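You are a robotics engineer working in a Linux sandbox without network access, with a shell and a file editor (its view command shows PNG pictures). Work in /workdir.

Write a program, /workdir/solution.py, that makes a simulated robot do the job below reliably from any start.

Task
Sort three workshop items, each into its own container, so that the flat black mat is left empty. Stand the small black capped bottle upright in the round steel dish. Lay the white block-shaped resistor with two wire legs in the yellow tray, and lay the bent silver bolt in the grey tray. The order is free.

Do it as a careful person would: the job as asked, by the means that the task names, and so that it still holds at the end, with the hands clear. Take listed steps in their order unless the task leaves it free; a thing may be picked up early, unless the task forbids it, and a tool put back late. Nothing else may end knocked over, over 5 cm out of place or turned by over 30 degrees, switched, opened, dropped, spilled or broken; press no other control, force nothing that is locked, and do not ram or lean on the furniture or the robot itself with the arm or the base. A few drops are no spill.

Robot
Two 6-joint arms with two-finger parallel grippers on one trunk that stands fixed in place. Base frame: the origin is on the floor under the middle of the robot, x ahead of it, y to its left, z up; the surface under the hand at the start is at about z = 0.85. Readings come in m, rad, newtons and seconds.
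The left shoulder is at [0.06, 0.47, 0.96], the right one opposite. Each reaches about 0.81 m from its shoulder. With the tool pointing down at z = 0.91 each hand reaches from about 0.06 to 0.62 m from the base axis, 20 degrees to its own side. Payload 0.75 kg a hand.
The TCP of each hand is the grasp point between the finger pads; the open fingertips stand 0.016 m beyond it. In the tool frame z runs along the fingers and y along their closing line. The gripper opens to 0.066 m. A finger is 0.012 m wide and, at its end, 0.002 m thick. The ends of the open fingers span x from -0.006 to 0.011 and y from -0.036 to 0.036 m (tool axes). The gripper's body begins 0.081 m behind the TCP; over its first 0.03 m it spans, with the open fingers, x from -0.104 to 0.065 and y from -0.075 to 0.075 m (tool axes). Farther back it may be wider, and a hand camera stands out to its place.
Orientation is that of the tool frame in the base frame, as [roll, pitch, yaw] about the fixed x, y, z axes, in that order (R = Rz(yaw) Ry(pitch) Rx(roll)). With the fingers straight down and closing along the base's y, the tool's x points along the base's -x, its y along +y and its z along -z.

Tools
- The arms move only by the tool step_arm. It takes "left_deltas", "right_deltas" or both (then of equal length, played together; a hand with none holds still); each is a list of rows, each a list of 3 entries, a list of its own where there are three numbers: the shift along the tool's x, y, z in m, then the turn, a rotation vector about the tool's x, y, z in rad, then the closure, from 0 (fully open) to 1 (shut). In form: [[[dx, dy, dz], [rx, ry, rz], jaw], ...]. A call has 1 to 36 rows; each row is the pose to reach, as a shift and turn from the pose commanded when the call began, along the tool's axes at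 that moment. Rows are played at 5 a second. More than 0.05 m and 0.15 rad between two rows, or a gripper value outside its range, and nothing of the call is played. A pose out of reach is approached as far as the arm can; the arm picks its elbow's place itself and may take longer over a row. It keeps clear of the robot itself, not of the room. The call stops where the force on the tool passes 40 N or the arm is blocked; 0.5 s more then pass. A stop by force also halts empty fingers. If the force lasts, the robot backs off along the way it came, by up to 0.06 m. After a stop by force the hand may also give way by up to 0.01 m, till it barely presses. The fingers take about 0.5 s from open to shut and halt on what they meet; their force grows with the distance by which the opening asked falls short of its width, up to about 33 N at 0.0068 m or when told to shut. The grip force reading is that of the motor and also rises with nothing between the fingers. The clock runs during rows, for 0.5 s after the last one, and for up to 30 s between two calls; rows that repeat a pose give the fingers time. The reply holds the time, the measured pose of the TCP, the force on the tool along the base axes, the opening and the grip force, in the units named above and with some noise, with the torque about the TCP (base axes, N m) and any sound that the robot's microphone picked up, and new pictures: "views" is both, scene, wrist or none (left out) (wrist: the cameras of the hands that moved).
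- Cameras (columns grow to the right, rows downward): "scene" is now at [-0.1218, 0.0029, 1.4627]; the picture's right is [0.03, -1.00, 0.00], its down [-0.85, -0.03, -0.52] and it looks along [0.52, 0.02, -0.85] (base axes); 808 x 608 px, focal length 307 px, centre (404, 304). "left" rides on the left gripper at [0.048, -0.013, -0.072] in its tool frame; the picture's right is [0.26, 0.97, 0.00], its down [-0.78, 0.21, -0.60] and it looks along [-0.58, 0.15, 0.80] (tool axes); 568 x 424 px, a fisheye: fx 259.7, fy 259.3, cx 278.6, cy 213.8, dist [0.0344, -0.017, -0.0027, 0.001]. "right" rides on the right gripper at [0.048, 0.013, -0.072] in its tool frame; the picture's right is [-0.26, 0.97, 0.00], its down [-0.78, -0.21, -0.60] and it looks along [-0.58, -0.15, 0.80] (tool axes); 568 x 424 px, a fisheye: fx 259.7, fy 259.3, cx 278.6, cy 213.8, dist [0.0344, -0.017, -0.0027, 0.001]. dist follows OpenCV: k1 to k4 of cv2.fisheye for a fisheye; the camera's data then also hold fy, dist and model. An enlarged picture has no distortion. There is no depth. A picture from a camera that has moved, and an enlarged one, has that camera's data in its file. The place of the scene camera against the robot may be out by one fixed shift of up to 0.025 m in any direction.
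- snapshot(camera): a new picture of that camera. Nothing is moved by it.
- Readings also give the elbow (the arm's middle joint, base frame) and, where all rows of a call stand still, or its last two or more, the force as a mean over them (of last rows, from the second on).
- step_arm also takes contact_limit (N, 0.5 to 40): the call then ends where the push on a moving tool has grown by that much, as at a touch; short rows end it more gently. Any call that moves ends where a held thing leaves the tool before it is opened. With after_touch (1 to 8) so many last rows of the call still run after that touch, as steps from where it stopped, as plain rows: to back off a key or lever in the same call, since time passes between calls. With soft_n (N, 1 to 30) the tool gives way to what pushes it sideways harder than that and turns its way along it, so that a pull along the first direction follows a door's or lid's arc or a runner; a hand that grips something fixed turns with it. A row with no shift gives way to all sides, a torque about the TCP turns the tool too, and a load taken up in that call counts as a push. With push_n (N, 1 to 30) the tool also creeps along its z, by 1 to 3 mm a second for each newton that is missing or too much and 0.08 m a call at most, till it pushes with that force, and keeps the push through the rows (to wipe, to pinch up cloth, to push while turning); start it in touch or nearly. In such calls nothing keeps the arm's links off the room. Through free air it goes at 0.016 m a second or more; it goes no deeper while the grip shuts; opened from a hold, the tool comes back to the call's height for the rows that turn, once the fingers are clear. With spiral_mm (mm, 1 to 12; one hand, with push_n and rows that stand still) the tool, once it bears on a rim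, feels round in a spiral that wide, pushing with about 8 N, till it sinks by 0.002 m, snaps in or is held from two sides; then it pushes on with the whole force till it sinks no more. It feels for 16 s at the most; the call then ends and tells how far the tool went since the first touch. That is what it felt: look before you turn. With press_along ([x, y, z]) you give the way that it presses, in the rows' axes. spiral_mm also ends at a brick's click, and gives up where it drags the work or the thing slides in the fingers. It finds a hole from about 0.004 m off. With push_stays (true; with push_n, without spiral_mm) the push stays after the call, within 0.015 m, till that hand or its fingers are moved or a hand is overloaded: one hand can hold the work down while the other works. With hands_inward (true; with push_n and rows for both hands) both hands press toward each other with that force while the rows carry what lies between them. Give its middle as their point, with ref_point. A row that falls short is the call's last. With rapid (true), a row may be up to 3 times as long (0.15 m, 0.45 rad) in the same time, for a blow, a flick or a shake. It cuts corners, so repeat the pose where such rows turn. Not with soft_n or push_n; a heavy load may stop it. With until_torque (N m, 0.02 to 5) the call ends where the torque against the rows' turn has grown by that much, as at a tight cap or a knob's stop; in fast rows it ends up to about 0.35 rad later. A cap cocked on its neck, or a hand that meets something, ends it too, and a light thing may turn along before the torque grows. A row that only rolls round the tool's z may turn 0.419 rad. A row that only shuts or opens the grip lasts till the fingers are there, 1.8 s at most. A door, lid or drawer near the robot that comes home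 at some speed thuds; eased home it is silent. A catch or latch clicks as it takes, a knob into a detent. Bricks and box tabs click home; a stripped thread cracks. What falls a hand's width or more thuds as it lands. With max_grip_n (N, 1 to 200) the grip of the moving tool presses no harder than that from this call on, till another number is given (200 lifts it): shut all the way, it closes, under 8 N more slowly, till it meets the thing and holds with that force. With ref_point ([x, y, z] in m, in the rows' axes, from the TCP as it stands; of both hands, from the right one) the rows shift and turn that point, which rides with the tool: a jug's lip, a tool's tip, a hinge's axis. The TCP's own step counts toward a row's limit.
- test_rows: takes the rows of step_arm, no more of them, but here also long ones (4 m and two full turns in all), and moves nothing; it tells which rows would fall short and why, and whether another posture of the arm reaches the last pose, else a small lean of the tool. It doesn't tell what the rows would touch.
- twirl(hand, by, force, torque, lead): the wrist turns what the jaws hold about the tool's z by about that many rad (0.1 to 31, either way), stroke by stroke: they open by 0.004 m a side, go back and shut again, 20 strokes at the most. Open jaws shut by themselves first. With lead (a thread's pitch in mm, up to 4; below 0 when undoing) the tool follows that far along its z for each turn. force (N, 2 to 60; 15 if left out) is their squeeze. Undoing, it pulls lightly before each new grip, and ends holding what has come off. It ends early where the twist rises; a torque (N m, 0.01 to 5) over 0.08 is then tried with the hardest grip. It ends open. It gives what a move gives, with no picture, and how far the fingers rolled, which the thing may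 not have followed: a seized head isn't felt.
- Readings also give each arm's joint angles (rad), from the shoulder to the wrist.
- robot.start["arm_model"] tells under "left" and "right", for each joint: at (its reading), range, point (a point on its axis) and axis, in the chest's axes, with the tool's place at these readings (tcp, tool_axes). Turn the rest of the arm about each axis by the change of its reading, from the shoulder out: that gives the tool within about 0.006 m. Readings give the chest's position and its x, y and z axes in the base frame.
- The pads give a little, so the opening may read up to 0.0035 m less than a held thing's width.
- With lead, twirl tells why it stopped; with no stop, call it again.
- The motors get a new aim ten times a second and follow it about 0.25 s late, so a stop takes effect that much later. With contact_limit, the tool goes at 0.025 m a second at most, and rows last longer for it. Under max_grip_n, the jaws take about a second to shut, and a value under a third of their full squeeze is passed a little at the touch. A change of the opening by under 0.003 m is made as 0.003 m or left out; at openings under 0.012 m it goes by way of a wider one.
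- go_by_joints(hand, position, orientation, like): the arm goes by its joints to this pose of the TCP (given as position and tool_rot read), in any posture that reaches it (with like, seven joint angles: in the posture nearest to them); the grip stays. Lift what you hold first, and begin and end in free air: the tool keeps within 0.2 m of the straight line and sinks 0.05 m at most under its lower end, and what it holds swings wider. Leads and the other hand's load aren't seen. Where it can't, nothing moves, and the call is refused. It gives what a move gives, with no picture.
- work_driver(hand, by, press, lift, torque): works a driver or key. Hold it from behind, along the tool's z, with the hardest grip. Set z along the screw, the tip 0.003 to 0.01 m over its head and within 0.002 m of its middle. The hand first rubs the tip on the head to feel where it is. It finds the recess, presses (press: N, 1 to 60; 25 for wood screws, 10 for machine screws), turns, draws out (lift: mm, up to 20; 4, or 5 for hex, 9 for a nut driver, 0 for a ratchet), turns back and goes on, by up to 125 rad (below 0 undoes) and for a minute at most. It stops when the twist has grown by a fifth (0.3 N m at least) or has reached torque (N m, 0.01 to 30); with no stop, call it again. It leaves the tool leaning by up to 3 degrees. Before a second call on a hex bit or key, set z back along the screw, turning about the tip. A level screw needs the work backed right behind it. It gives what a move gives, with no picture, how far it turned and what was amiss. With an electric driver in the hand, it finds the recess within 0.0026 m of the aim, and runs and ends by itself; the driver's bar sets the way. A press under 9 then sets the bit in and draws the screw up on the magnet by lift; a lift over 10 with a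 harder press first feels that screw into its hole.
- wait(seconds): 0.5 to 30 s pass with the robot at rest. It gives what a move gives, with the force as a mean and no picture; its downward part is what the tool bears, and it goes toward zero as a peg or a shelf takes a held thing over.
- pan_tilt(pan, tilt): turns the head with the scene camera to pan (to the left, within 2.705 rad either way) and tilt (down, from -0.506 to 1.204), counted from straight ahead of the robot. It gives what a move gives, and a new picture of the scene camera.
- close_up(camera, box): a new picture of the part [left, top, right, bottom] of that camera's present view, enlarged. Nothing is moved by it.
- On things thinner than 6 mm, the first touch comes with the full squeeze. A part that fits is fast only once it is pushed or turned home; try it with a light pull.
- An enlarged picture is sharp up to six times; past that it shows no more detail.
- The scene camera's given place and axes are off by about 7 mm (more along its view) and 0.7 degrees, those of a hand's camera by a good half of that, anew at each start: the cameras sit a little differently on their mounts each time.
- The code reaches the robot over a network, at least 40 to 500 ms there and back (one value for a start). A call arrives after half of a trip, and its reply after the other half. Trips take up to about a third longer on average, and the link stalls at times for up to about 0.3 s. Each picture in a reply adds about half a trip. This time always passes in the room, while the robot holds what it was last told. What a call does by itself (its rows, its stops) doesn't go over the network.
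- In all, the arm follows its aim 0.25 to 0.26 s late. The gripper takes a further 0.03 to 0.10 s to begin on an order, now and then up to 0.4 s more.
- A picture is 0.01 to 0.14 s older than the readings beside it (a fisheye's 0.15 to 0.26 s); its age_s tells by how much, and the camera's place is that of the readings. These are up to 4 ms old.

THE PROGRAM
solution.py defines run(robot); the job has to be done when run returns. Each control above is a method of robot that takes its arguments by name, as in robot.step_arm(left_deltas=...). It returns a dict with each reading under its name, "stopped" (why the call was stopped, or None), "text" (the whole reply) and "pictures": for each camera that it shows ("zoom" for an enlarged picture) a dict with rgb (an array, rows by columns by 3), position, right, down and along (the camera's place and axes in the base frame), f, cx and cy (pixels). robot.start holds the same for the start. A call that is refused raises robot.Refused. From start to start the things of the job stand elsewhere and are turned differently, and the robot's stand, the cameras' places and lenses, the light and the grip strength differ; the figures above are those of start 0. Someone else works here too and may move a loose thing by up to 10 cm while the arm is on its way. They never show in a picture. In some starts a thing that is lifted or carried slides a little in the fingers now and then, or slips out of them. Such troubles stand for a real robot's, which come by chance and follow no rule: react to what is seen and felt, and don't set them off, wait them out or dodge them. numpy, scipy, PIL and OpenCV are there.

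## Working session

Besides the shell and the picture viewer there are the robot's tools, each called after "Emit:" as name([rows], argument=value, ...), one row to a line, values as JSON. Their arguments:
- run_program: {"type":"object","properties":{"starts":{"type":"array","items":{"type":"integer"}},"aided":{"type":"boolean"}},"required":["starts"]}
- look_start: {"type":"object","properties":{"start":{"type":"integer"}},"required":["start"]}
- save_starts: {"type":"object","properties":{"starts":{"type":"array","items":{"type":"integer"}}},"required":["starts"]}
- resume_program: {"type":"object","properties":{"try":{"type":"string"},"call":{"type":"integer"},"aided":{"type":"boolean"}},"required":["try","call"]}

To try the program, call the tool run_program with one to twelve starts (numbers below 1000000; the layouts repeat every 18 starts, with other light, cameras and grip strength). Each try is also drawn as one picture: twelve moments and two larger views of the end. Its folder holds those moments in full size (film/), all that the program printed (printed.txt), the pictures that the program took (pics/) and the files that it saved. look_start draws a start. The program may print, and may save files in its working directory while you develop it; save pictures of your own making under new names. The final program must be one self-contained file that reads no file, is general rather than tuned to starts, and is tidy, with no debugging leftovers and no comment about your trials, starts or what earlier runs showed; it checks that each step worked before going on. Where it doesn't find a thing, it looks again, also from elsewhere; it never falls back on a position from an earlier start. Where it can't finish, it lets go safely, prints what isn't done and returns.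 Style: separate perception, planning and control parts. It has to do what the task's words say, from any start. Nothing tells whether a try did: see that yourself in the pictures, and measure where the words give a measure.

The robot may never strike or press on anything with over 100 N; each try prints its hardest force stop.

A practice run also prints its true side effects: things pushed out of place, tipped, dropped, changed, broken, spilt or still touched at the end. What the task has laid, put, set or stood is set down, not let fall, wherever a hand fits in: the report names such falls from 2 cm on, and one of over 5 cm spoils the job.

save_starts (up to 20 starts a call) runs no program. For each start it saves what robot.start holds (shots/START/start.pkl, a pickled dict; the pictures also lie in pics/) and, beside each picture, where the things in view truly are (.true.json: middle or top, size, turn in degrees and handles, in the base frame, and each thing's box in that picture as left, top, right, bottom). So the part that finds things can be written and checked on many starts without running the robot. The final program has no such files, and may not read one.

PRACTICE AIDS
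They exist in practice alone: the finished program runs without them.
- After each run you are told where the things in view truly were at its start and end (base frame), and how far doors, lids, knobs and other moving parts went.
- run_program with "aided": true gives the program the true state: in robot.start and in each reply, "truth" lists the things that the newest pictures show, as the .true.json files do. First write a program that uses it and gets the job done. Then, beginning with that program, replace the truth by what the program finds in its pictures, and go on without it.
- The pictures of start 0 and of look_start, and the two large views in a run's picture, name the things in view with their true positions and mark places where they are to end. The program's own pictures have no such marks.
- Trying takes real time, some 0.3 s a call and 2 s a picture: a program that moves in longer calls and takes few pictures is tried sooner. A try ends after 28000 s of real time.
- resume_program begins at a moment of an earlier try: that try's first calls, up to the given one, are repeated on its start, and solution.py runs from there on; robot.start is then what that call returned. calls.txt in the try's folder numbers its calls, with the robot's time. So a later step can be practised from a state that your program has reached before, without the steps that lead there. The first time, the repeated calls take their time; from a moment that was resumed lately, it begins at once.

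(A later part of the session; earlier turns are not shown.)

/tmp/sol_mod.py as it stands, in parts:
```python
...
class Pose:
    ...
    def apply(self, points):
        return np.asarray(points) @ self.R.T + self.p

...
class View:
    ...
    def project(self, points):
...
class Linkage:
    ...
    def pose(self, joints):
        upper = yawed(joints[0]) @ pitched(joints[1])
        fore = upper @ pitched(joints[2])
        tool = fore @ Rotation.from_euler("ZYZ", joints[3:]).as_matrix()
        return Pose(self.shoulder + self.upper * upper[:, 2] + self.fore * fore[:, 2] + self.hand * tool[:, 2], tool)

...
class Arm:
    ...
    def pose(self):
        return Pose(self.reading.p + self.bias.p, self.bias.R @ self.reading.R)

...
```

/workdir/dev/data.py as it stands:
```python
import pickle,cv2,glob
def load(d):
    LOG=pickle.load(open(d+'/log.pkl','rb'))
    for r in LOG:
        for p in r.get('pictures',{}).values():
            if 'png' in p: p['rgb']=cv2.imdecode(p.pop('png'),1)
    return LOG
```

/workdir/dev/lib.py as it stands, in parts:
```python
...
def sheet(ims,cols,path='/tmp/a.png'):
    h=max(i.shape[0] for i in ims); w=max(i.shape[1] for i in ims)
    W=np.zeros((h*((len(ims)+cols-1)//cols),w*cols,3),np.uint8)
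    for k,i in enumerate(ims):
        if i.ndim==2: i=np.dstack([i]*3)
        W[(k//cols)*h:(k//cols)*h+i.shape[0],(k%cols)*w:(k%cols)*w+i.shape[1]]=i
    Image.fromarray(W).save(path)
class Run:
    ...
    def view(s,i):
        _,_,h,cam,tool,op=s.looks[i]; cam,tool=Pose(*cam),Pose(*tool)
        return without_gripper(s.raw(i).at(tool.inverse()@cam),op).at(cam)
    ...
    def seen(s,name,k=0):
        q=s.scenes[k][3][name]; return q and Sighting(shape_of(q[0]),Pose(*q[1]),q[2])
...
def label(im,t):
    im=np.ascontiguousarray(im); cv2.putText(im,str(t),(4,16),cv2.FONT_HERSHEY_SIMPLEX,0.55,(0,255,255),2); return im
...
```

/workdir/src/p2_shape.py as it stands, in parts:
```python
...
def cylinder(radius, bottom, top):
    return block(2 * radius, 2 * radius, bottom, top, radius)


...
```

Emit:
run_program(starts=[82,83,84,85,86,87,88,89], aided=true)

```text
start 82: the program ran to its end; ended at 521 s after 218 calls; force stops 0; side effects: none; picture: runs/014_start82/film.png
truly, at the start (base frame, m): flux bottle middle [0.4, -0.02, 0.887], turned -90.0 degrees; dish top [0.298, 0.195, 0.864], turned 147.0 degrees; power resistor middle [0.325, -0.025, 0.863], turned -90.0 degrees; parts tray top [0.413, -0.21, 0.852], turned 92.0 degrees; bent bolt middle [0.35, -0.085, 0.863], turned -90.0 degrees; scrap tray top [0.35, -0.348, 0.852], turned -96.0 degrees; flux bottle cap middle [0.4, -0.02, 0.911], turned -90.0 degrees; steel parts dish middle [0.298, 0.195, 0.871], turned 147.0 degrees; new carbon filter middle [0.36, -0.05, 0.854], turned -90.0 degrees; capacitor middle [0.399, -0.241, 0.857], turned 97.0 degrees; scrap tray middle [0.35, -0.348, 0.86], turned -96.0 degrees; control knob middle [0.397, -0.183, 0.86], turned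 92.0 degrees; parts tray middle [0.413, -0.21, 0.86], turned 92.0 degrees; ribbon cable middle [0.469, 0.05, 0.866], turned to -0.0 degrees (shut 0.0, open 40.0); capacitor middle [0.427, -0.238, 0.857], turned 84.0 degrees; ribbon cable middle [0.51, 0.012, 0.911], turned to -0.0 degrees (shut 0.0, open 40.0)
truly, at the end (base frame, m): flux bottle middle [0.285, 0.181, 0.892], turned 95.0 degrees; dish top [0.29, 0.185, 0.864], turned 147.0 degrees; power resistor middle [0.325, -0.025, 0.863], turned -90.0 degrees; parts tray top [0.413, -0.21, 0.852], turned 92.0 degrees; bent bolt middle [0.35, -0.085, 0.863], turned -90.0 degrees; scrap tray top [0.35, -0.348, 0.852], turned -96.0 degrees; scrap tray middle [0.35, -0.348, 0.86], turned -96.0 degrees; case lid middle [0.365, 0.68, 0.853], turned -78.0 degrees; board brush middle [0.366, -0.69, 0.858], turned -10.0 degrees; brass wool middle [0.488, -0.585, 0.871], slid to -0.0 (shut 0.0, open 0.012); brass wool pot middle [0.488, -0.585, 0.865], turned -90.0 degrees; probe lead middle [0.537, 0.495, 0.863]; solder dispenser middle [0.556, -0.455, 0.858], turned 10.0 degrees; lamp board middle [0.515, -0.38, 0.859], turned -86.0 degrees; spliced wire middle [0.47, -0.721, 0.852], turned -82.0 degrees; flux bottle cap middle [0.285, 0.181, 0.916], turned 95.0 degrees
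truly, parts that move: ribbon cable turns from 0 (shut) to 40 (open) degrees: -0 at the start, -0 to -0 on the way, -0 at the end; ribbon cable turns from 0 (shut) to 40 (open) degrees: -0 at the start, -0 to -0 on the way, -0 at the end; brass wool slides from 0 (shut) to 12 (open) mm: -0 at the start, -0 to -0 on the way, -0 at the end; ribbon cable turns from 0 (shut) to 40 (open) degrees: -0 at the start, -0 to -0 on the way, -0 at the end; output board turns from 0 (shut) to 40 (open) degrees: 0 at the start, 0 to 0 on the way, 0 at the end; mode dial turns from 0 (shut) to 270 (open) degrees: 0 at the start, 0 to 0 on the way, 0 at the end; ribbon cable turns from 0 (shut) to 40 (open) degrees: 0 at the start, 0 to 0 on the way, 0 at the end; wire loom turns from 0 (shut) to 40 (open) degrees: 0 at the start, 0 to 0 on the way, -0 at the end
Looking again: the bottle is not in the fingers.
Looking again: the steel dish is no longer where it was.
Looking again: the steel dish is no longer where it was.
Looking again: the bottle is no longer where it was.
Looking again: the bottle is not in the fingers.
Done: all three items are in their containers.

start 83: the program ran to its end; ended at 357 s after 167 calls; force stops 0; side effects: none; picture: runs/014_start83/film.png
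truly, at the start (base frame, m): flux bottle middle [0.4, -0.02, 0.887], turned -90.0 degrees; dish top [0.299, 0.181, 0.864], turned -22.0 degrees; power resistor middle [0.32, -0.02, 0.863], turned -53.0 degrees; parts tray top [0.395, -0.19, 0.852], turned 81.0 degrees; bent bolt middle [0.35, -0.085, 0.863], turned -90.0 degrees; scrap tray top [0.378, -0.328, 0.852], turned 29.0 degrees; flux bottle cap middle [0.4, -0.02, 0.911], turned -90.0 degrees; steel parts dish middle [0.299, 0.181, 0.871], turned -22.0 degrees; new carbon filter middle [0.36, -0.05, 0.854], turned -90.0 degrees; ribbon cable middle [0.469, 0.05, 0.866], turned to -0.0 degrees (shut 0.0, open 40.0); ribbon cable middle [0.51, 0.012, 0.911], turned to -0.0 degrees (shut 0.0, open 40.0); capacitor middle [0.375, -0.217, 0.857], turned 86.0 degrees; control knob middle [0.385, -0.16, 0.86], turned 81.0 degrees; parts tray middle [0.395, -0.19, 0.86], turned 81.0 degrees; capacitor middle [0.403, -0.22, 0.857], turned 73.0 degrees; wire loom middle [0.545, -0.017, 0.892], turned to 0.0 degrees (shut 0.0, open 40.0)
truly, at the end (base frame, m): flux bottle middle [0.297, 0.181, 0.892], turned -58.0 degrees; dish top [0.299, 0.181, 0.864], turned -22.0 degrees; power resistor middle [0.32, -0.02, 0.863], turned -53.0 degrees; parts tray top [0.395, -0.19, 0.852], turned 81.0 degrees; bent bolt middle [0.35, -0.085, 0.863], turned -90.0 degrees; scrap tray top [0.378, -0.328, 0.852], turned 29.0 degrees; case lid middle [0.365, 0.68, 0.853], turned -78.0 degrees; board brush middle [0.366, -0.69, 0.858], turned -10.0 degrees; brass wool middle [0.488, -0.585, 0.871], slid to -0.0 (shut 0.0, open 0.012); brass wool pot middle [0.488, -0.585, 0.865], turned -90.0 degrees; scrap tray middle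 [0.378, -0.328, 0.86], turned 29.0 degrees; probe lead middle [0.537, 0.495, 0.863]; solder dispenser middle [0.556, -0.455, 0.858], turned 10.0 degrees; spliced wire middle [0.47, -0.721, 0.852], turned -82.0 degrees; lamp board middle [0.515, -0.38, 0.859], turned -86.0 degrees; flux bottle cap middle [0.297, 0.181, 0.916], turned -58.0 degrees
truly, parts that move: ribbon cable turns from 0 (shut) to 40 (open) degrees: -0 at the start, -0 to -0 on the way, -0 at the end; ribbon cable turns from 0 (shut) to 40 (open) degrees: -0 at the start, -0 to -0 on the way, -0 at the end; wire loom turns from 0 (shut) to 40 (open) degrees: 0 at the start, 0 to 0 on the way, 0 at the end; brass wool slides from 0 (shut) to 12 (open) mm: -0 at the start, -0 to -0 on the way, -0 at the end; ribbon cable turns from 0 (shut) to 40 (open) degrees: -0 at the start, -0 to -0 on the way, -0 at the end; output board turns from 0 (shut) to 40 (open) degrees: 0 at the start, 0 to 0 on the way, 0 at the end; mode dial turns from 0 (shut) to 270 (open) degrees: 0 at the start, 0 to 0 on the way, 0 at the end; wire loom turns from 0 (shut) to 40 (open) degrees: -0 at the start, -0 to -0 on the way, -0 at the end
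Looking again: the bottle is not in the fingers.
Looking again: the bottle is not in the fingers.
Done: all three items are in their containers.

start 84: the program ran to its end; ended at 482 s after 177 calls; force stops 0; side effects: none; picture: runs/014_start84/film.png
truly, at the start (base frame, m): flux bottle middle [0.4, -0.02, 0.887], turned -90.0 degrees; dish top [0.309, 0.121, 0.864], turned -93.0 degrees; power resistor middle [0.33, -0.021, 0.863], turned -131.0 degrees; parts tray top [0.416, -0.178, 0.852], turned -13.0 degrees; bent bolt middle [0.35, -0.085, 0.863], turned -90.0 degrees; scrap tray top [0.274, -0.293, 0.852], turned -4.0 degrees; flux bottle cap middle [0.4, -0.02, 0.911], turned -90.0 degrees; steel parts dish middle [0.309, 0.121, 0.871], turned -93.0 degrees; new carbon filter middle [0.36, -0.05, 0.854], turned -90.0 degrees; scrap tray middle [0.274, -0.293, 0.86], turned -4.0 degrees; ribbon cable middle [0.469, 0.05, 0.866], turned to -0.0 degrees (shut 0.0, open 40.0); ribbon cable middle [0.51, 0.012, 0.911], turned to -0.0 degrees (shut 0.0, open 40.0); capacitor middle [0.386, -0.184, 0.857], turned -21.0 degrees; parts tray middle [0.416, -0.178, 0.86], turned -13.0 degrees; capacitor middle [0.39, -0.156, 0.857], turned -8.0 degrees; brass standoff middle [0.436, -0.199, 0.854], turned 7.0 degrees
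truly, at the end (base frame, m): flux bottle middle [0.31, 0.123, 0.892], turned -114.0 degrees; dish top [0.309, 0.121, 0.864], turned -93.0 degrees; power resistor middle [0.33, -0.021, 0.863], turned -131.0 degrees; parts tray top [0.416, -0.178, 0.852], turned -13.0 degrees; bent bolt middle [0.35, -0.085, 0.863], turned -90.0 degrees; scrap tray top [0.274, -0.293, 0.852], turned -4.0 degrees; case lid middle [0.365, 0.68, 0.853], turned -78.0 degrees; board brush middle [0.366, -0.69, 0.858], turned -10.0 degrees; brass wool middle [0.488, -0.585, 0.871], slid to -0.0 (shut 0.0, open 0.012); brass wool pot middle [0.488, -0.585, 0.865], turned -90.0 degrees; scrap tray middle [0.274, -0.293, 0.86], turned -4.0 degrees; probe lead middle [0.537, 0.495, 0.863]; solder dispenser middle [0.556, -0.455, 0.858], turned 10.0 degrees; spliced wire middle [0.47, -0.721, 0.852], turned -82.0 degrees; lamp board middle [0.515, -0.38, 0.859], turned -86.0 degrees; probe lead middle [0.537, 0.345, 0.863]
truly, parts that move: ribbon cable turns from 0 (shut) to 40 (open) degrees: -0 at the start, -0 to -0 on the way, -0 at the end; ribbon cable turns from 0 (shut) to 40 (open) degrees: -0 at the start, -0 to -0 on the way, -0 at the end; brass wool slides from 0 (shut) to 12 (open) mm: -0 at the start, -0 to -0 on the way, -0 at the end; wire loom turns from 0 (shut) to 40 (open) degrees: -0 at the start, -0 to -0 on the way, -0 at the end; output board turns from 0 (shut) to 40 (open) degrees: 0 at the start, 0 to 0 on the way, 0 at the end; mode dial turns from 0 (shut) to 270 (open) degrees: 0 at the start, 0 to 0 on the way, 0 at the end; ribbon cable turns from 0 (shut) to 40 (open) degrees: 0 at the start, 0 to 0 on the way, 0 at the end; wire loom turns from 0 (shut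) to 40 (open) degrees: -0 at the start, -0 to -0 on the way, -0 at the end
Looking again: the bottle is not in the fingers.
Looking again: the steel dish is no longer where it was.
Looking again: the bottle is not in the fingers.
Done: all three items are in their containers.

start 85: the program ran to its end; ended at 461 s after 192 calls; force stops 0; side effects: flux bottle was dropped, not set down; flux bottle was let fall 6 cm into its place; picture: runs/014_start85/film.png
truly, at the start (base frame, m): flux bottle middle [0.45, 0.03, 0.887], turned -90.0 degrees; dish top [0.377, 0.162, 0.864], turned 6.0 degrees; power resistor middle [0.37, 0.029, 0.863], turned -137.0 degrees; parts tray top [0.358, -0.149, 0.852], turned 14.0 degrees; bent bolt middle [0.4, -0.035, 0.863], turned -90.0 degrees; scrap tray top [0.313, -0.264, 0.852], turned -152.0 degrees; capacitor middle [0.325, -0.141, 0.857], turned 19.0 degrees; steel parts dish middle [0.377, 0.162, 0.871], turned 6.0 degrees; flux bottle cap middle [0.45, 0.03, 0.911], turned -90.0 degrees; capacitor middle [0.334, -0.168, 0.857], turned 6.0 degrees; parts tray middle [0.358, -0.149, 0.86], turned 14.0 degrees; control knob middle [0.382, -0.128, 0.86], turned 14.0 degrees; brass standoff middle [0.385, -0.158, 0.854], turned 34.0 degrees; scrap tray middle [0.313, -0.264, 0.86], turned -152.0 degrees; new carbon filter middle [0.41, 0.0, 0.854], turned -90.0 degrees; ribbon cable middle [0.519, 0.1, 0.866], turned to -0.0 degrees (shut 0.0, open 40.0)
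truly, at the end (base frame, m): flux bottle middle [0.379, 0.162, 0.892], turned -133.0 degrees; dish top [0.377, 0.161, 0.864], turned 7.0 degrees; power resistor middle [0.37, 0.029, 0.863], turned -137.0 degrees; parts tray top [0.358, -0.149, 0.852], turned 14.0 degrees; bent bolt middle [0.4, -0.035, 0.863], turned -90.0 degrees; scrap tray top [0.313, -0.264, 0.852], turned -152.0 degrees; board brush middle [0.416, -0.64, 0.858], turned -10.0 degrees; brass wool middle [0.538, -0.535, 0.871], slid to -0.0 (shut 0.0, open 0.012); scrap tray middle [0.313, -0.264, 0.86], turned -152.0 degrees; case lid middle [0.415, 0.73, 0.853], turned -78.0 degrees; brass wool pot middle [0.538, -0.535, 0.865], turned -90.0 degrees; spliced wire middle [0.52, -0.671, 0.852], turned -82.0 degrees; probe lead middle [0.587, 0.545, 0.863]; flux bottle cap middle [0.379, 0.162, 0.916], turned -133.0 degrees; probe lead middle [0.587, 0.395, 0.863]; solder dispenser middle [0.606, -0.405, 0.858], turned 10.0 degrees
truly, parts that move: ribbon cable turns from 0 (shut) to 40 (open) degrees: -0 at the start, -0 to -0 on the way, -0 at the end; brass wool slides from 0 (shut) to 12 (open) mm: -0 at the start, -0 to -0 on the way, -0 at the end; output board turns from 0 (shut) to 40 (open) degrees: 0 at the start, 0 to 0 on the way, 0 at the end; wire loom turns from 0 (shut) to 40 (open) degrees: 0 at the start, 0 to 0 on the way, 0 at the end; wire loom turns from 0 (shut) to 40 (open) degrees: -0 at the start, -0 to -0 on the way, -0 at the end; wire loom turns from 0 (shut) to 40 (open) degrees: 0 at the start, 0 to 0 on the way, 0 at the end; ribbon cable turns from 0 (shut) to 40 (open) degrees: -0 at the start, -0 to -0 on the way, -0 at the end; ribbon cable turns from 0 (shut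) to 40 (open) degrees: -0 at the start, -0 to -0 on the way, -0 at the end
Looking again: the bottle is not in the fingers.
Looking again: the bottle is not in the fingers.
Looking again: the bottle is not in the fingers.
Done: all three items are in their containers.

start 86: the program ran to its end; ended at 1175 s after 321 calls; force stops 0; side effects: flux bottle was dropped, not set down; picture: runs/014_start86/film.png
truly, at the start (base frame, m): flux bottle middle [0.5, 0.03, 0.887], turned -90.0 degrees; dish top [0.407, 0.28, 0.864], turned 32.0 degrees; power resistor middle [0.413, -0.015, 0.863], turned 68.0 degrees; parts tray top [0.463, -0.122, 0.852], turned 170.0 degrees; bent bolt middle [0.485, -0.025, 0.863], turned -86.0 degrees; scrap tray top [0.379, -0.233, 0.852], turned -26.0 degrees; flux bottle cap middle [0.5, 0.03, 0.911], turned -90.0 degrees; control knob middle [0.433, -0.132, 0.86], turned 170.0 degrees; scrap tray middle [0.379, -0.233, 0.86], turned -26.0 degrees; new carbon filter middle [0.46, 0.0, 0.854], turned -90.0 degrees; steel parts dish middle [0.407, 0.28, 0.871], turned 32.0 degrees; parts tray middle [0.463, -0.122, 0.86], turned 170.0 degrees; capacitor middle [0.493, -0.114, 0.857], turned 162.0 degrees; capacitor middle [0.49, -0.142, 0.857], turned 175.0 degrees; ribbon cable middle [0.569, 0.1, 0.866], turned to -0.0 degrees (shut 0.0, open 40.0); battery middle [0.588, 0.262, 0.857], turned -10.0 degrees
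truly, at the end (base frame, m): flux bottle middle [0.145, 0.099, 0.074], turned -137.0 degrees; dish top [0.407, 0.281, 0.864], turned 31.0 degrees; power resistor middle [0.413, -0.015, 0.863], turned 68.0 degrees; parts tray top [0.463, -0.122, 0.852], turned 170.0 degrees; bent bolt middle [0.485, -0.025, 0.863], turned -86.0 degrees; scrap tray top [0.379, -0.233, 0.852], turned -26.0 degrees; board brush middle [0.466, -0.64, 0.858], turned -10.0 degrees; case lid middle [0.465, 0.73, 0.853], turned -78.0 degrees; steel parts dish middle [0.407, 0.281, 0.871], turned 31.0 degrees; scrap tray middle [0.379, -0.233, 0.86], turned -26.0 degrees; brass wool middle [0.588, -0.535, 0.871], slid to -0.0 (shut 0.0, open 0.012); brass wool pot middle [0.588, -0.535, 0.865], turned -90.0 degrees; spliced wire middle [0.57, -0.672, 0.852], turned -82.0 degrees; probe lead middle [0.637, 0.545, 0.863]
truly, parts that move: ribbon cable turns from 0 (shut) to 40 (open) degrees: -0 at the start, -0 to -0 on the way, -0 at the end; brass wool slides from 0 (shut) to 12 (open) mm: -0 at the start, -0 to -0 on the way, -0 at the end; wire loom turns from 0 (shut) to 40 (open) degrees: -0 at the start, -0 to -0 on the way, 0 at the end; output board turns from 0 (shut) to 40 (open) degrees: 0 at the start, 0 to 0 on the way, 0 at the end; ribbon cable turns from 0 (shut) to 40 (open) degrees: -0 at the start, -0 to -0 on the way, -0 at the end; ribbon cable turns from 0 (shut) to 40 (open) degrees: -0 at the start, -0 to -0 on the way, -0 at the end; wire loom turns from 0 (shut) to 40 (open) degrees: -0 at the start, -0 to -0 on the way, -0 at the end; wire loom turns from 0 (shut) to 40 (open) degrees: 0 at the start, 0 to 0 on the way, 0 at the end
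Looking again: the bottle is not in the fingers.
Looking again: the bottle is not in the fingers.
Looking again: the bottle is nowhere to be seen.
Looking again: the bottle is nowhere to be seen.
Looking again: the bottle is nowhere to be seen.
Looking again: the bottle is nowhere to be seen.
Looking again: the bottle is nowhere to be seen.
Looking again: the bottle is nowhere to be seen.
Looking again: the bottle is nowhere to be seen.
Not done: the bottle is not in the steel dish.

start 87: the program ran to its end; ended at 310 s after 147 calls; force stops 0; side effects: none; picture: runs/014_start87/film.png
truly, at the start (base frame, m): flux bottle middle [0.5, -0.02, 0.887], turned -90.0 degrees; dish top [0.378, 0.112, 0.864], turned -5.0 degrees; power resistor middle [0.414, -0.03, 0.863], turned -152.0 degrees; parts tray top [0.503, -0.181, 0.852], turned -80.0 degrees; bent bolt middle [0.45, -0.085, 0.863], turned -90.0 degrees; scrap tray top [0.384, -0.299, 0.852], turned -126.0 degrees; case lid middle [0.465, 0.68, 0.853], turned -78.0 degrees; scrap tray middle [0.384, -0.299, 0.86], turned -126.0 degrees; brass standoff middle [0.492, -0.208, 0.854], turned -60.0 degrees; capacitor middle [0.486, -0.156, 0.857], turned -88.0 degrees; parts tray middle [0.503, -0.181, 0.86], turned -80.0 degrees; control knob middle [0.523, -0.206, 0.86], turned -80.0 degrees; capacitor middle [0.513, -0.149, 0.857], turned -75.0 degrees; flux bottle cap middle [0.5, -0.02, 0.911], turned -90.0 degrees; new carbon filter middle [0.46, -0.05, 0.854], turned -90.0 degrees; desoldering braid middle [0.611, -0.278, 0.854], turned 25.0 degrees
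truly, at the end (base frame, m): flux bottle middle [0.38, 0.113, 0.892], turned 84.0 degrees; dish top [0.378, 0.112, 0.864], turned -5.0 degrees; power resistor middle [0.414, -0.03, 0.863], turned -152.0 degrees; parts tray top [0.503, -0.181, 0.852], turned -80.0 degrees; bent bolt middle [0.45, -0.085, 0.863], turned -90.0 degrees; scrap tray top [0.384, -0.299, 0.852], turned -126.0 degrees; scrap tray middle [0.384, -0.299, 0.86], turned -126.0 degrees; case lid middle [0.465, 0.68, 0.853], turned -78.0 degrees; board brush middle [0.466, -0.69, 0.858], turned -10.0 degrees; brass wool middle [0.588, -0.585, 0.871], slid to -0.0 (shut 0.0, open 0.012); brass wool pot middle [0.588, -0.585, 0.865], turned -90.0 degrees; spliced wire middle [0.57, -0.721, 0.852], turned -82.0 degrees; lamp board middle [0.615, -0.38, 0.859], turned -86.0 degrees; solder dispenser middle [0.656, -0.455, 0.858], turned 10.0 degrees; probe lead middle [0.637, 0.495, 0.863]
truly, parts that move: brass wool slides from 0 (shut) to 12 (open) mm: -0 at the start, -0 to -0 on the way, -0 at the end; ribbon cable turns from 0 (shut) to 40 (open) degrees: -0 at the start, -0 to -0 on the way, -0 at the end; output board turns from 0 (shut) to 40 (open) degrees: 0 at the start, 0 to 0 on the way, 0 at the end; ribbon cable turns from 0 (shut) to 40 (open) degrees: -0 at the start, -0 to -0 on the way, -0 at the end; ribbon cable turns from 0 (shut) to 40 (open) degrees: -0 at the start, -0 to -0 on the way, -0 at the end; wire loom turns from 0 (shut) to 40 (open) degrees: -0 at the start, -0 to -0 on the way, -0 at the end; wire loom turns from 0 (shut) to 40 (open) degrees: 0 at the start, 0 to 0 on the way, 0 at the end; mode dial turns from 0 (shut) to 270 (open) degrees: 0 at the start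, 0 to 0 on the way, 0 at the end
Looking again: the bottle is not in the fingers.
Looking again: the bottle is not in the fingers.
Done: all three items are in their containers.

start 88: the program ran to its end; ended at 316 s after 136 calls; force stops 0; side effects: none; picture: runs/014_start88/film.png
truly, at the start (base frame, m): flux bottle middle [0.45, -0.02, 0.887], turned -90.0 degrees; dish top [0.411, 0.232, 0.864], turned -88.0 degrees; power resistor middle [0.383, -0.029, 0.863], turned 0.0 degrees; parts tray top [0.46, -0.23, 0.852], turned -90.0 degrees; bent bolt middle [0.4, -0.085, 0.863], turned -90.0 degrees; scrap tray top [0.348, -0.342, 0.852], turned -178.0 degrees; capacitor middle [0.447, -0.202, 0.857], turned -98.0 degrees; brass standoff middle [0.444, -0.254, 0.854], turned -70.0 degrees; parts tray middle [0.46, -0.23, 0.86], turned -90.0 degrees; scrap tray middle [0.348, -0.342, 0.86], turned -178.0 degrees; flux bottle cap middle [0.45, -0.02, 0.911], turned -90.0 degrees; control knob middle [0.475, -0.258, 0.86], turned -90.0 degrees; capacitor middle [0.475, -0.2, 0.857], turned -85.0 degrees; new carbon filter middle [0.41, -0.05, 0.854], turned -90.0 degrees; steel parts dish middle [0.411, 0.232, 0.871], turned -88.0 degrees; desoldering braid middle [0.561, -0.278, 0.854], turned 25.0 degrees
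truly, at the end (base frame, m): flux bottle middle [0.414, 0.234, 0.892], turned 126.0 degrees; dish top [0.411, 0.232, 0.864], turned -88.0 degrees; power resistor middle [0.383, -0.029, 0.863], turned 0.0 degrees; parts tray top [0.46, -0.23, 0.852], turned -90.0 degrees; bent bolt middle [0.4, -0.085, 0.863], turned -90.0 degrees; scrap tray top [0.348, -0.342, 0.852], turned -178.0 degrees; scrap tray middle [0.348, -0.342, 0.86], turned -178.0 degrees; case lid middle [0.415, 0.68, 0.853], turned -78.0 degrees; board brush middle [0.416, -0.69, 0.858], turned -10.0 degrees; brass wool middle [0.538, -0.585, 0.871], slid to -0.0 (shut 0.0, open 0.012); brass wool pot middle [0.538, -0.585, 0.865], turned -90.0 degrees; flux bottle cap middle [0.414, 0.234, 0.916], turned 126.0 degrees; probe lead middle [0.587, 0.495, 0.863]; brass standoff middle [0.444, -0.254, 0.854], turned -70.0 degrees; spliced wire middle [0.52, -0.721, 0.852], turned -82.0 degrees; solder dispenser middle [0.606, -0.455, 0.858], turned 10.0 degrees
truly, parts that move: brass wool slides from 0 (shut) to 12 (open) mm: -0 at the start, -0 to -0 on the way, -0 at the end; ribbon cable turns from 0 (shut) to 40 (open) degrees: -0 at the start, -0 to -0 on the way, -0 at the end; ribbon cable turns from 0 (shut) to 40 (open) degrees: 0 at the start, 0 to 0 on the way, 0 at the end; output board turns from 0 (shut) to 40 (open) degrees: 0 at the start, 0 to 0 on the way, 0 at the end; ribbon cable turns from 0 (shut) to 40 (open) degrees: -0 at the start, -0 to -0 on the way, -0 at the end; wire loom turns from 0 (shut) to 40 (open) degrees: -0 at the start, -0 to -0 on the way, -0 at the end; wire loom turns from 0 (shut) to 40 (open) degrees: 0 at the start, 0 to 0 on the way, 0 at the end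; mode dial turns from 0 (shut) to 270 (open) degrees: 0 at the start, 0 to 0 on the way, 0 at the end
Looking again: the bottle is not in the fingers.
Looking again: the bottle is not in the fingers.
Done: all three items are in their containers.

start 89: the program ran to its end; ended at 823 s after 159 calls; force stops 0; side effects: flux bottle tipped; picture: runs/014_start89/film.png
truly, at the start (base frame, m): flux bottle middle [0.4, -0.02, 0.887], turned -90.0 degrees; dish top [0.299, 0.215, 0.864], turned -34.0 degrees; power resistor middle [0.325, -0.025, 0.863], turned -90.0 degrees; parts tray top [0.396, -0.311, 0.852], turned -168.0 degrees; bent bolt middle [0.35, -0.085, 0.863], turned -90.0 degrees; scrap tray top [0.235, -0.331, 0.852], turned 167.0 degrees; flux bottle cap middle [0.4, -0.02, 0.911], turned -90.0 degrees; new carbon filter middle [0.36, -0.05, 0.854], turned -90.0 degrees; ribbon cable middle [0.469, 0.05, 0.866], turned to -0.0 degrees (shut 0.0, open 40.0); ribbon cable middle [0.51, 0.012, 0.911], turned to -0.0 degrees (shut 0.0, open 40.0); steel parts dish middle [0.299, 0.215, 0.871], turned -34.0 degrees; brass standoff middle [0.369, -0.301, 0.854], turned -148.0 degrees; scrap tray middle [0.235, -0.331, 0.86], turned 167.0 degrees; capacitor middle [0.421, -0.293, 0.857], turned -176.0 degrees; control knob middle [0.372, -0.332, 0.86], turned -168.0 degrees; parts tray middle [0.396, -0.311, 0.86], turned -168.0 degrees
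truly, at the end (base frame, m): flux bottle middle [0.364, 0.133, 0.868], turned 56.0 degrees; dish top [0.299, 0.215, 0.864], turned -34.0 degrees; power resistor middle [0.325, -0.025, 0.863], turned -90.0 degrees; parts tray top [0.396, -0.311, 0.852], turned -168.0 degrees; bent bolt middle [0.35, -0.085, 0.863], turned -90.0 degrees; scrap tray top [0.235, -0.331, 0.852], turned 167.0 degrees; case lid middle [0.365, 0.68, 0.853], turned -78.0 degrees; scrap tray middle [0.235, -0.331, 0.86], turned 167.0 degrees; board brush middle [0.366, -0.69, 0.858], turned -10.0 degrees; control knob middle [0.372, -0.332, 0.86], turned -168.0 degrees; brass wool middle [0.488, -0.585, 0.871], slid to -0.0 (shut 0.0, open 0.012); brass wool pot middle [0.488, -0.585, 0.865], turned -90.0 degrees; brass standoff middle [0.369, -0.301, 0.854], turned -148.0 degrees; parts tray middle [0.396, -0.311, 0.86], turned -168.0 degrees; capacitor middle [0.429, -0.32, 0.857], turned -163.0 degrees; capacitor middle [0.421, -0.293, 0.857], turned -176.0 degrees
truly, parts that move: ribbon cable turns from 0 (shut) to 40 (open) degrees: -0 at the start, -0 to -0 on the way, -0 at the end; ribbon cable turns from 0 (shut) to 40 (open) degrees: -0 at the start, -0 to -0 on the way, -0 at the end; brass wool slides from 0 (shut) to 12 (open) mm: -0 at the start, -0 to -0 on the way, -0 at the end; ribbon cable turns from 0 (shut) to 40 (open) degrees: -0 at the start, -0 to -0 on the way, -0 at the end; output board turns from 0 (shut) to 40 (open) degrees: 0 at the start, 0 to 0 on the way, 0 at the end; mode dial turns from 0 (shut) to 270 (open) degrees: 0 at the start, 0 to 0 on the way, 0 at the end; ribbon cable turns from 0 (shut) to 40 (open) degrees: 0 at the start, 0 to 0 on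 the way, 0 at the end; wire loom turns from 0 (shut) to 40 (open) degrees: -0 at the start, -0 to -0 on the way, -0 at the end
Looking again: the bottle is not in the fingers.
Looking again: the bottle lies otherwise than it seemed.
Looking again: the bottle lies otherwise than it seemed.
Looking again: the bottle lies otherwise than it seemed.
Looking again: the bottle lies otherwise than it seemed.
Looking again: the bottle lies otherwise than it seemed.
Looking again: the bottle lies otherwise than it seemed.
Looking again: the bottle lies otherwise than it seemed.
Looking again: the bottle lies otherwise than it seemed.
Looking again: the bottle lies otherwise than it seemed.
Looking again: the bottle lies otherwise than it seemed.
Looking again: the bottle lies otherwise than it seemed.
Looking again: the bottle lies otherwise than it seemed.
Looking again: the bottle lies otherwise than it seemed.
Looking again: the bottle lies otherwise than it seemed.
Looking again: the bottle lies otherwise than it seemed.
Not done: the bottle is not in the steel dish.
```

```bash
cd /workdir/dev; python s2.py 014 6 | cut -c1-260
```

```text
== 014_start82
[34 61s] T 1 [332 219 864] y-40 tilt 90 S 1 0.72 [335 219 864] y-39 | l c3.25+2.04 l43 r10 steel op0.062 |  0.1 g28.1 !where it was |  -0.8
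[74 160s] T 1 [271 155 864] y-40 tilt 90 S 1 0.59 [274 156 864] y-47 | l c4.68+3.22 l31 r-10 steel op0.049 |  0.1 g34.7 !where it was |  0.5
[109 249s] T 1 [269 157 864] y-47 tilt 90 S 1 0.59 [296 -27 859] y-91 | r c1.93+2.47 l37 r10 steel op0.062 !where it was
[121 299s] T 1 [269 157 864] y-47 tilt 90 S 1 0.59 [272 158 864] y-46 | l c5.57+2.60 l41 r-20 steel op0.062 |  -0.1 g33.5 | T 2.3
[159 388s] T 0 [289 173 864 ] y0 tilt 0 S 0 0.90 [291 174 864] y0 | l c0.00+0.00 l0 r0 steel op0.062 |  -0.6 g33.9 STOP !in the fingers !in the fingers
[179 427s] T 1 [381 49 850] y0 tilt 90 S 1 0.85 [384 50 850] y20 | l c2.08+2.47 l37 r10 steel op0.062 |  0.0 g33.9 | T 5.3
[218 520s] T 0 [287 174 864 ] y0 tilt 0 S 0 0.91 [289 175 864] y0
== 014_start83
[34 70s] T 1 [290 67 850] y0 tilt 90 S 1 0.75 [287 68 850] y148 | l c0.41+2.53 l6 r0 None op0.062 |  0.1 g34.0 |  -0.0
[71 163s] T 1 [464 314 851] y178 tilt 95 S 1 0.70 [464 314 850] y-179 | l c1.53+1.95 l42 r0 steel op0.062 |  0.2 g33.8 |  -0.6
[131 270s] T 1 [385 -28 859] y0 tilt 90 S 1 0.58 [384 -26 859] y100 | l c1.50+1.95 l42 r0 steel op0.062 |  0.1 g34.3 |  -0.0
[167 356s] T 0 [286 191 864 ] y0 tilt 0 S 0 0.86 [286 191 864] y0
== 014_start84
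[36 76s] T 1 [301 150 863] y0 tilt 90 S 1 0.69 [299 152 864] y102 | l c1.99+3.86 l26 r-10 steel op0.062 |  0.2 g34.6 !where it was | T 1.3
[77 201s] T 1 [313 137 864] y104 tilt 90 S 1 0.56 [314 139 864] y103 | l c3.76+1.49 l49 r10 steel op0.062 |  0.4 g33.9 |  0.3
[141 375s] T 1 [380 -46 859] y0 tilt 90 S 1 0.82 [376 -46 859] y162 | l c1.51+1.95 l42 r0 steel op0.062 |  0.1 g34.6 |  -0.0
[177 480s] T 0 [296 123 864 ] y0 tilt 0 S 0 0.81 [296 123 864] y0
== 014_start85
[36 74s] T 1 [397 155 864] y0 tilt 90 S 1 0.79 [393 156 864] y156 | l c2.21+1.50 l48 r0 steel op0.062 | T 3.2 g33.8 STOP !in the fingers !in the fingers
[58 147s] T 6 [406 153 865] y0 tilt 180 S 6 0.82 [405 153 864] y0 | l c5.11+4.64 l48 r0 None op0.062 |  0.0 g34.8 |  -0.3
[93 241s] T 1 [462 329 849] y-55 tilt 90 S 1 0.79 [462 327 850] y-56 | l c1.49+2.02 l42 r0 steel op0.062 |  0.5 g33.7 |  -0.7
[152 357s] T 1 [414 163 864] y0 tilt 90 S 1 0.72 [414 161 864] y-98 | l c3.91+2.02 l42 r0 steel op0.062 | T 3.8 g34.2 |  0.3
[192 460s] T 0 [374 173 864 ] y0 tilt 0 S 0 0.87 [373 173 864] y0
== 014_start86
[36 80s] T 1 [426 266 864] y66 tilt 90 S 1 0.76 [428 267 864] y64 | l c1.62+1.95 l42 r0 steel op0.062 |  -0.6 g33.5 |  0.2
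[101 251s] T 0 [157 93 46 ] y0 tilt 0 S - !to be seen
[135 391s] T 0 [157 93 46 ] y0 tilt 0 S - !to be seen
[166 524s] T 0 [157 93 46 ] y0 tilt 0 S - !to be seen
[197 652s] T 0 [157 93 46 ] y0 tilt 0 S - !to be seen
[228 778s] T 0 [157 93 46 ] y0 tilt 0 S - !to be seen
[321 1173s] T 0 [157 93 46 ] y0 tilt 0 S -
== 014_start87
[34 62s] T 1 [410 110 864] y0 tilt 90 S 1 0.72 [407 111 864] y88 | l c1.89+1.96 l42 r0 steel op0.062 |  0.5 g33.7 | T 1.4
[107 220s] T 1 [499 -1 859] y0 tilt 90 S 1 0.80 [495 -1 859] y165 | l c1.54+1.96 l42 r0 steel op0.062 |  0.0 g33.7 |  0.3
[147 310s] T 0 [396 116 864 ] y0 tilt 0 S 0 0.78 [394 115 864] y0
== 014_start88
[37 68s] T 1 [449 92 850] y0 tilt 90 S 1 0.84 [444 91 850] y-151 | l c1.56+1.95 l42 r0 steel op0.062 |  -0.7 g33.6 |  -1.0
[99 218s] T 1 [465 85 850] y0 tilt 90 S 1 0.89 [460 85 850] y-179 | l c1.12+2.47 l36 r0 steel op0.062 |  0.0 g34.4 |  0.5
[136 315s] T 0 [413 224 864 ] y0 tilt 0 S 0 0.82 [411 223 864] y0
== 014_start89
[39 74s] T 1 [370 125 850] y0 tilt 90 S 1 0.84 [366 126 850] y146 | l c3.08+1.95 l43 r10 steel op0.062 !than it seemed
[47 124s] T 1 [367 125 850] y146 tilt 90 S 1 1.14 [366 126 850] y145 | l c2.70+1.95 l43 r10 steel op0.062 !than it seemed
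[55 174s] T 1 [367 125 850] y146 tilt 90 S 1 1.17 [366 126 850] y146 | l c3.08+1.95 l43 r10 steel op0.062 !than it seemed
[63 225s] T 1 [367 125 850] y146 tilt 90 S 1 1.14 [366 126 850] y146 | l c2.70+1.95 l43 r10 steel op0.062 !than it seemed
[71 276s] T 1 [367 125 850] y146 tilt 90 S 1 1.15 [366 126 850] y146 | l c2.70+1.95 l43 r10 steel op0.062 !than it seemed
[79 326s] T 1 [367 125 850] y146 tilt 90 S 1 1.16 [366 126 850] y146 | l c2.71+1.95 l43 r10 steel op0.062 !than it seemed
[159 822s] T 1 [367 125 850] y146 tilt 90 S 1 1.16 [365 126 850] y146
```

```bash
cd /workdir/dev; grep -n "MOVED" -B7 -A12 ../runs/014_start82/dev.txt | cut -c1-190 | head -48; echo; grep -n "STOP" -B16 -A6 ../runs/014_start85/dev.txt | cut -c1-230 | head -40; echo; grep -n "STOP" -B3 -A4 ../runs/014_start82/dev.txt | cut -c1-230 | head
```

```text
66-[46 113s]    truth flux bottle [0.329, 0.224, 0.906] yaw 49.0 tilt 90 [0.881, 0.931]
67-[46 113s]    truth steel parts dish [0.29, 0.185, 0.871] yaw 147.0 tilt 0 [0.85, 0.892]
68-[46 113s]  grip l 0.0 -> 28.1 33.1 tip [326.5 231.7 876.5]
69-[47 119s]    truth flux bottle [0.299, 0.227, 0.962] yaw 32.0 tilt 2 [0.934, 0.991]
70-[47 119s]  move l tip [303.  183.8 944.6] err [ 0.1  0.9 -2.3] 0.6deg F [14. -6. -1.] op 26.9 
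71-[47 119s] SLIDE bottle world [5.2 7.2 7. ] tool [-1.1  6.3 -9.3] turn 94 tilt 90 2 op 26.9
72-[48 119s]  look l tip [310.6 185.  947.2] shift [7.6 0.2 4.8] 1.3deg bias [ 9.7 -5.   6.1] [-2.   1.2  1.3]
73:[48 119s]   MOVED steel dish 0.25
74-[48 119s] TROUBLE the steel dish is no longer where it was
75-[49 126s]    truth flux bottle [0.323, 0.219, 0.946] yaw 46.0 tilt 94 [0.919, 0.972]
76-[49 126s]  move l tip [326.  230.9 914.2] err [-0.  -2.  -1.2] 0.4deg F [ 4. -3.  5.] op 26.1 
77-[49 126s] SLIDE bottle world [-13.9  -1.5  -3.7] tool [  5.8 -10.9   7.7] turn 94 tilt 2 94 op 26.1
78-[50 126s]  look l tip [318.8 229.  909. ] shift [-7.1  0.2 -4. ] 1.3deg bias [ 2.7 -4.9  1.8] [-1.5  2.3  1. ]
79-[51 128s]    truth flux bottle [0.329, 0.22, 0.945] yaw 47.0 tilt 93 [0.919, 0.971]
80-[51 128s]  move l tip [326.  230.9 908.8] err [-0.1 -0.3 -0.8] 0.1deg F [-14.  14.  -1.] op 26.1 
81-[52 128s]  look l tip [325.1 230.2 907.9] shift [-0.7 -0.4 -0.1] 0.1deg bias [ 2.  -5.3  1.8] [-1.6  2.4  1. ]
82-[53 129s]    truth flux bottle [0.329, 0.221, 0.949] yaw 47.0 tilt 93 [0.923, 0.975]
83-[53 129s]  move l tip [326.  230.9 911.2] err [-0.7 -0.1  1.1] 0.1deg F [ 0. -2. -8.] op 26.1 
84-[54 129s]  look l tip [325.9 231.1 912.3] shift [ 0.6  0.3 -0.1] 0.1deg bias [ 2.6 -5.1  1.7] [-1.5  2.4  0.9]
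85-[55 131s]    truth flux bottle [0.329, 0.222, 0.947] yaw 47.0 tilt 93 [0.921, 0.973]
--
131-[82 208s]  lower  left 0.1
132-[83 209s]    truth flux bottle [0.266, 0.161, 0.882] yaw -136.0 tilt 90 [0.858, 0.905]
133-[83 209s]  grip l 0.0 -> 34.7 32.5 tip [267.  157.6 874.7]
134-[84 215s]    truth flux bottle [0.297, 0.187, 0.962] yaw -172.0 tilt 3 [0.933, 0.991]
135-[84 215s]  move l tip [290.3 173.1 953.5] err [-0.1  1.6 -1.6] 0.2deg F [13. -4. -4.] op 34.7 
136-[84 215s] SLIDE bottle world [ 7.9 -0.6  7.5] tool [-5.   7.4 -6.2] turn 92 tilt 90 3 op 34.7
137-[85 215s]  look l tip [296.8 175.1 964.8] shift [ 6.6  0.4 12.9] 1.3deg bias [ 9.2 -5.2 15.6] [-1.1  1.5  2.1]
138:[85 215s]   MOVED steel dish 0.32
139-[85 215s] TROUBLE the steel dish is no longer where it was
140-[85 215s] SLIDE bottle world [ -6.4  -0.5 -13. ] tool [ 9.6 -5.7  9.3] turn 1 tilt 3 3 op 34.7
141-[86 221s]    truth flux bottle [0.262, 0.161, 0.907] yaw -137.0 tilt 90 [0.884, 0.93]
142-[86 221s]  move l tip [268.1 158.4 912.2] err [ 0.6 -0.7  0.9] 0.5deg F [ 3. -3.  6.] op 34.7 
143-[86 221s] SLIDE bottle world [ -3.   -5.1 -12.7] tool [-8.  -3.5 11. ] turn 92 tilt 3 90 op 34.7
144-[87 221s]  look l tip [262.5 157.  900.4] shift [ -6.3  -0.6 -12.7] 1.5deg bias [ 3.  -6.   2.8] [-1.1  2.5  0.9]
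145-[88 223s]    truth flux bottle [0.267, 0.161, 0.907] yaw -136.0 tilt 90 [0.884, 0.931]
146-[88 223s]  move l tip [268.1 158.4 900.3] err [-0.3 -1.6  0.1] 0.3deg F [-12.  13.  -1.] op 34.7 
147-[88 223s] SLIDE bottle world [ 6.   0.9 12.7] tool [  3.5   2.6 -13.3] turn 1 tilt 90 90 op 34.7
148-[89 223s]  look l tip [267.7 157.3 900.9] shift [-0.1  0.5  0.5] 0.1deg bias [ 2.8 -5.5  3.3] [-1.2  2.4  0.9]
149-[90 225s]    truth flux bottle [0.269, 0.162, 0.916] yaw -136.0 tilt 90 [0.893, 0.94]
150-[90 225s]  move l tip [268.1 158.4 909.2] err [ 1.6 -0.2  0.6] 0.1deg F [ -2.   1. -10.] op 34.7 

61-[43 121s] PLACE FAILED
62-[43 121s]  look l tip [404.4 147.6 903.6] shift [0. 0. 0.] 0.0deg bias [ 3.4 14.5  0.3] [ 2.  -0.2  1.2]
63-[43 121s]   follow  0.71 shift [-0.9  0.4] 0.4deg
64-[44 124s]  move l tip [403.1 148.1 878.9] err [ 0.9  0.7 -0.2] 0.5deg F [ 2. -1.  6.] op 61.9 
65-[45 124s] PLACE FAILED
66-[45 124s]  look l tip [404.1 148.7 878.7] shift [0. 0. 0.] 0.0deg bias [ 3.4 14.5  0.3] [ 2.  -0.2  1.2]
67-[46 127s]  move l tip [404.1 148.7 875.7] err [-0.3 -0.1  1. ] 0.1deg F [1. 2. 4.] op 61.9 
68-[47 128s]  move l tip [403.8 148.6 872.7] err [ 0.2 -0.8  1.2] 0.2deg F [0. 1. 7.] op 61.9 
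69-[48 130s]    truth flux bottle [0.4, 0.144, 0.883] yaw 65.0 tilt 91 [0.857, 0.908]
70-[48 130s]  move l tip [404.  147.8 870.3] err [ 0.1 -0.6  3.4] 0.4deg F [-1.  5.  8.] op 61.9 
71-[49 132s]    truth flux bottle [0.401, 0.144, 0.882] yaw 66.0 tilt 90 [0.857, 0.908]
72-[49 132s]  move l tip [404.2 147.1 868.1] err [ 1.2 -1.3  6. ] 0.8deg F [-2.  3. 13.] op 61.9 
73-[49 132s]  lower touched left 3.2
74-[50 134s]    truth flux bottle [0.4, 0.143, 0.882] yaw 64.0 tilt 90 [0.856, 0.908]
75-[50 134s]  grip l 0.0 -> 33.8 32.3 tip [405.6 145.8 874.3]
76-[51 137s]    truth flux bottle [0.411, 0.142, 0.896] yaw 55.0 tilt 180 [0.868, 0.923]
77:[51 137s] STOP stopped in row 8 (left hand): the held thing left the tool; the commanded pose is now the measured one | 
78-[51 137s]  move l tip [364.3 171.2 950.8] err [ 16.1 -21.6  -7.3] 95.5deg F [ 1. -3.  0.] op 0.0 CUT
79-[51 137s] SLIDE bottle world [ 16.1  -4.1 -51.5] tool [29.8 -3.  45.1] turn 26 tilt 90 180 op 0.0
80-[51 137s] TROUBLE the bottle is not in the fingers
81-[51 137s] TROUBLE the bottle is not in the fingers
82-[52 138s]  grip l 0.049 -> 49.1 0.0 tip [404.3 152.  940.8]
83-[53 142s]  move l tip [404.3 152.  998.4] err [0.9 0.7 8.6] 1.0deg F [ 2. -1. -9.] op 49.1 

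279-[171 412s]    truth flux bottle [0.288, 0.182, 0.892] yaw -124.0 tilt 0 [0.864, 0.92]
280-[171 412s]  grip l 0.0 -> 33.9 33.1 tip [291.7 176.8 881.6]
281-[172 416s]    truth flux bottle [0.378, 0.056, 0.868] yaw 112.0 tilt 90 [0.85, 0.886]
282:[172 416s] STOP stopped in row 15 (left hand): the held thing left the tool; the commanded pose is now the measured one | 
283-[172 416s]  move l tip [390.2 -52.9 897.5] err [-46.6 104.6  18.4] 75.6deg F [ 6. -2.  2.] op 0.0 CUT
284-[172 416s] SLIDE bottle world [ 41.1 -11.4 -51.6] tool [-50.1  -9.9  43.2] turn 167 tilt 0 90 op 0.0
285-[172 416s] TROUBLE the bottle is not in the fingers
286-[172 416s] TROUBLE the bottle is not in the fingers
```

```bash
cd /workdir/dev; sed -n 48,68p ../runs/014_start82/dev.txt | cut -c1-200; grep -h "MOVED\|stays" ../runs/014*/dev.txt | tr '\n' ';' | cut -c1-1500; cat > t59.py <<'E'
from lib import *
ims=[]
for st,i in (('82',38),('82',48),('82',85),('84',None)):
    R=Run(st)
    if i is None: i=int(next(l for l in open(R.d+'/dev.txt') if 'MOVED' in l)[1:].split()[0])
    i=min(R.looks,key=lambda j:abs(j-i)); v=R.view(i); k=max(k for k,s in enumerate(R.scenes) if s[1]<i); d=R.seen('steel dish',k)
    im=v.rgb.copy(); cv2.polylines(im,[np.rint(v.project(d.pose.apply(cylinder(0.074,0.042,0.042)))).astype(np.int32)],True,(0,255,0),1); ims.append(label(im,'%s %d'%(st,i)))
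sheet(ims,2)
E
python t59.py
```

```text
[34 61s] PLAN bottle left cost 3.25 2.04 lean 43 roll 10 steel dish [301.6 188.8 864. ] y-90 op 0.062 shapes 1 0 cpu 39.3
[35 96s]  move l tip [324.5 229.6 918.5] err [2.  0.1 3. ] 0.5deg F [-15.  16.  -1.] op 62.0 
[36 96s]  look l tip [326.6 226.5 922.1] shift [ 0.1 -3.   0.6] 0.8deg bias [ 2.8 -4.9  1.9] [-1.6  2.3  0.8]
[36 96s]   spot bottle 1 0.78 [1. 1. 0.]
[37 96s]  look l tip [326.8 225.7 922.3] shift [ 0.2 -0.7  0.2] 0.1deg bias [ 3.  -5.6  2.2] [-1.6  2.2  0.7]
[37 96s]   follow  0.78 shift [0.9 1.1] -2.3deg
[38 103s]  move l tip [325.8 231.1 922.5] err [ 1.1 -0.7 -3.1] 0.3deg F [ 16. -16.  -2.] op 62.0 
[39 103s]  look l tip [326.5 231.2 919. ] shift [-0.5  0.7 -0.4] 0.3deg bias [ 2.6 -4.9  1.7] [-1.6  2.3  0.9]
[39 103s]   follow  0.76 shift [-0.1 -0. ] -0.3deg
[40 106s]  move l tip [325.8 231.1 904.5] err [-0.7  0.1 -0.7] 0.1deg F [ 4. -4.  5.] op 62.0 
[41 106s]  look l tip [325.  231.1 903.6] shift [-0.  -0.1 -0.1] 0.2deg bias [ 2.6 -5.   1.6] [-1.5  2.3  1. ]
[41 106s]   follow  0.76 shift [-0.  -0.3] 0.8deg
[42 109s]  move l tip [325.6 230.6 881.2] err [-1.1 -1.1  2.2] 0.5deg F [ 2. -2.  6.] op 62.0 
[43 109s]  look l tip [324.3 229.3 883.3] shift [-0.2 -0.3 -0.1] 0.2deg bias [ 2.4 -5.3  1.4] [-1.4  2.2  1.2]
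[43 109s]   follow  0.70 shift [0.2 0.1] -0.8deg
[44 110s]  move l tip [324.3 229.3 880.3] err [-0.3 -0.1 -0.1] 0.1deg F [ 2. -3.  6.] op 62.0 
[45 112s]  move l tip [324.  229.2 877.4] err [ 0.  -0.1 -0.6] 0.0deg F [ 4. -5.  6.] op 62.0 
[45 112s]  lower  left 0.1
[46 113s]    truth flux bottle [0.329, 0.224, 0.906] yaw 49.0 tilt 90 [0.881, 0.931]
[46 113s]    truth steel parts dish [0.29, 0.185, 0.871] yaw 147.0 tilt 0 [0.85, 0.892]
[46 113s]  grip l 0.0 -> 28.1 33.1 tip [326.5 231.7 876.5]
[48 119s]   MOVED steel dish 0.25;[85 215s]   MOVED steel dish 0.32;[133 353s]   stays steel dish 0.51;[194 488s]   stays steel dish 0.47;[85 193s]   stays steel dish 0.61;[144 327s]   stays steel dish 0.45;[50 142s]   MOVED steel dish 0.05;[94 275s]   stays steel dish 0.73;[154 440s]   stays steel dish 0.66;[107 272s]   stays steel dish 0.67;[165 418s]   stays steel dish 0.69;[56 158s]   stays steel dish 0.66;[51 124s]   stays steel dish 0.50;[121 273s]   stays steel dish 0.50;[50 126s]   stays steel dish 0.60;[113 278s]   stays steel dish 0.49;
```

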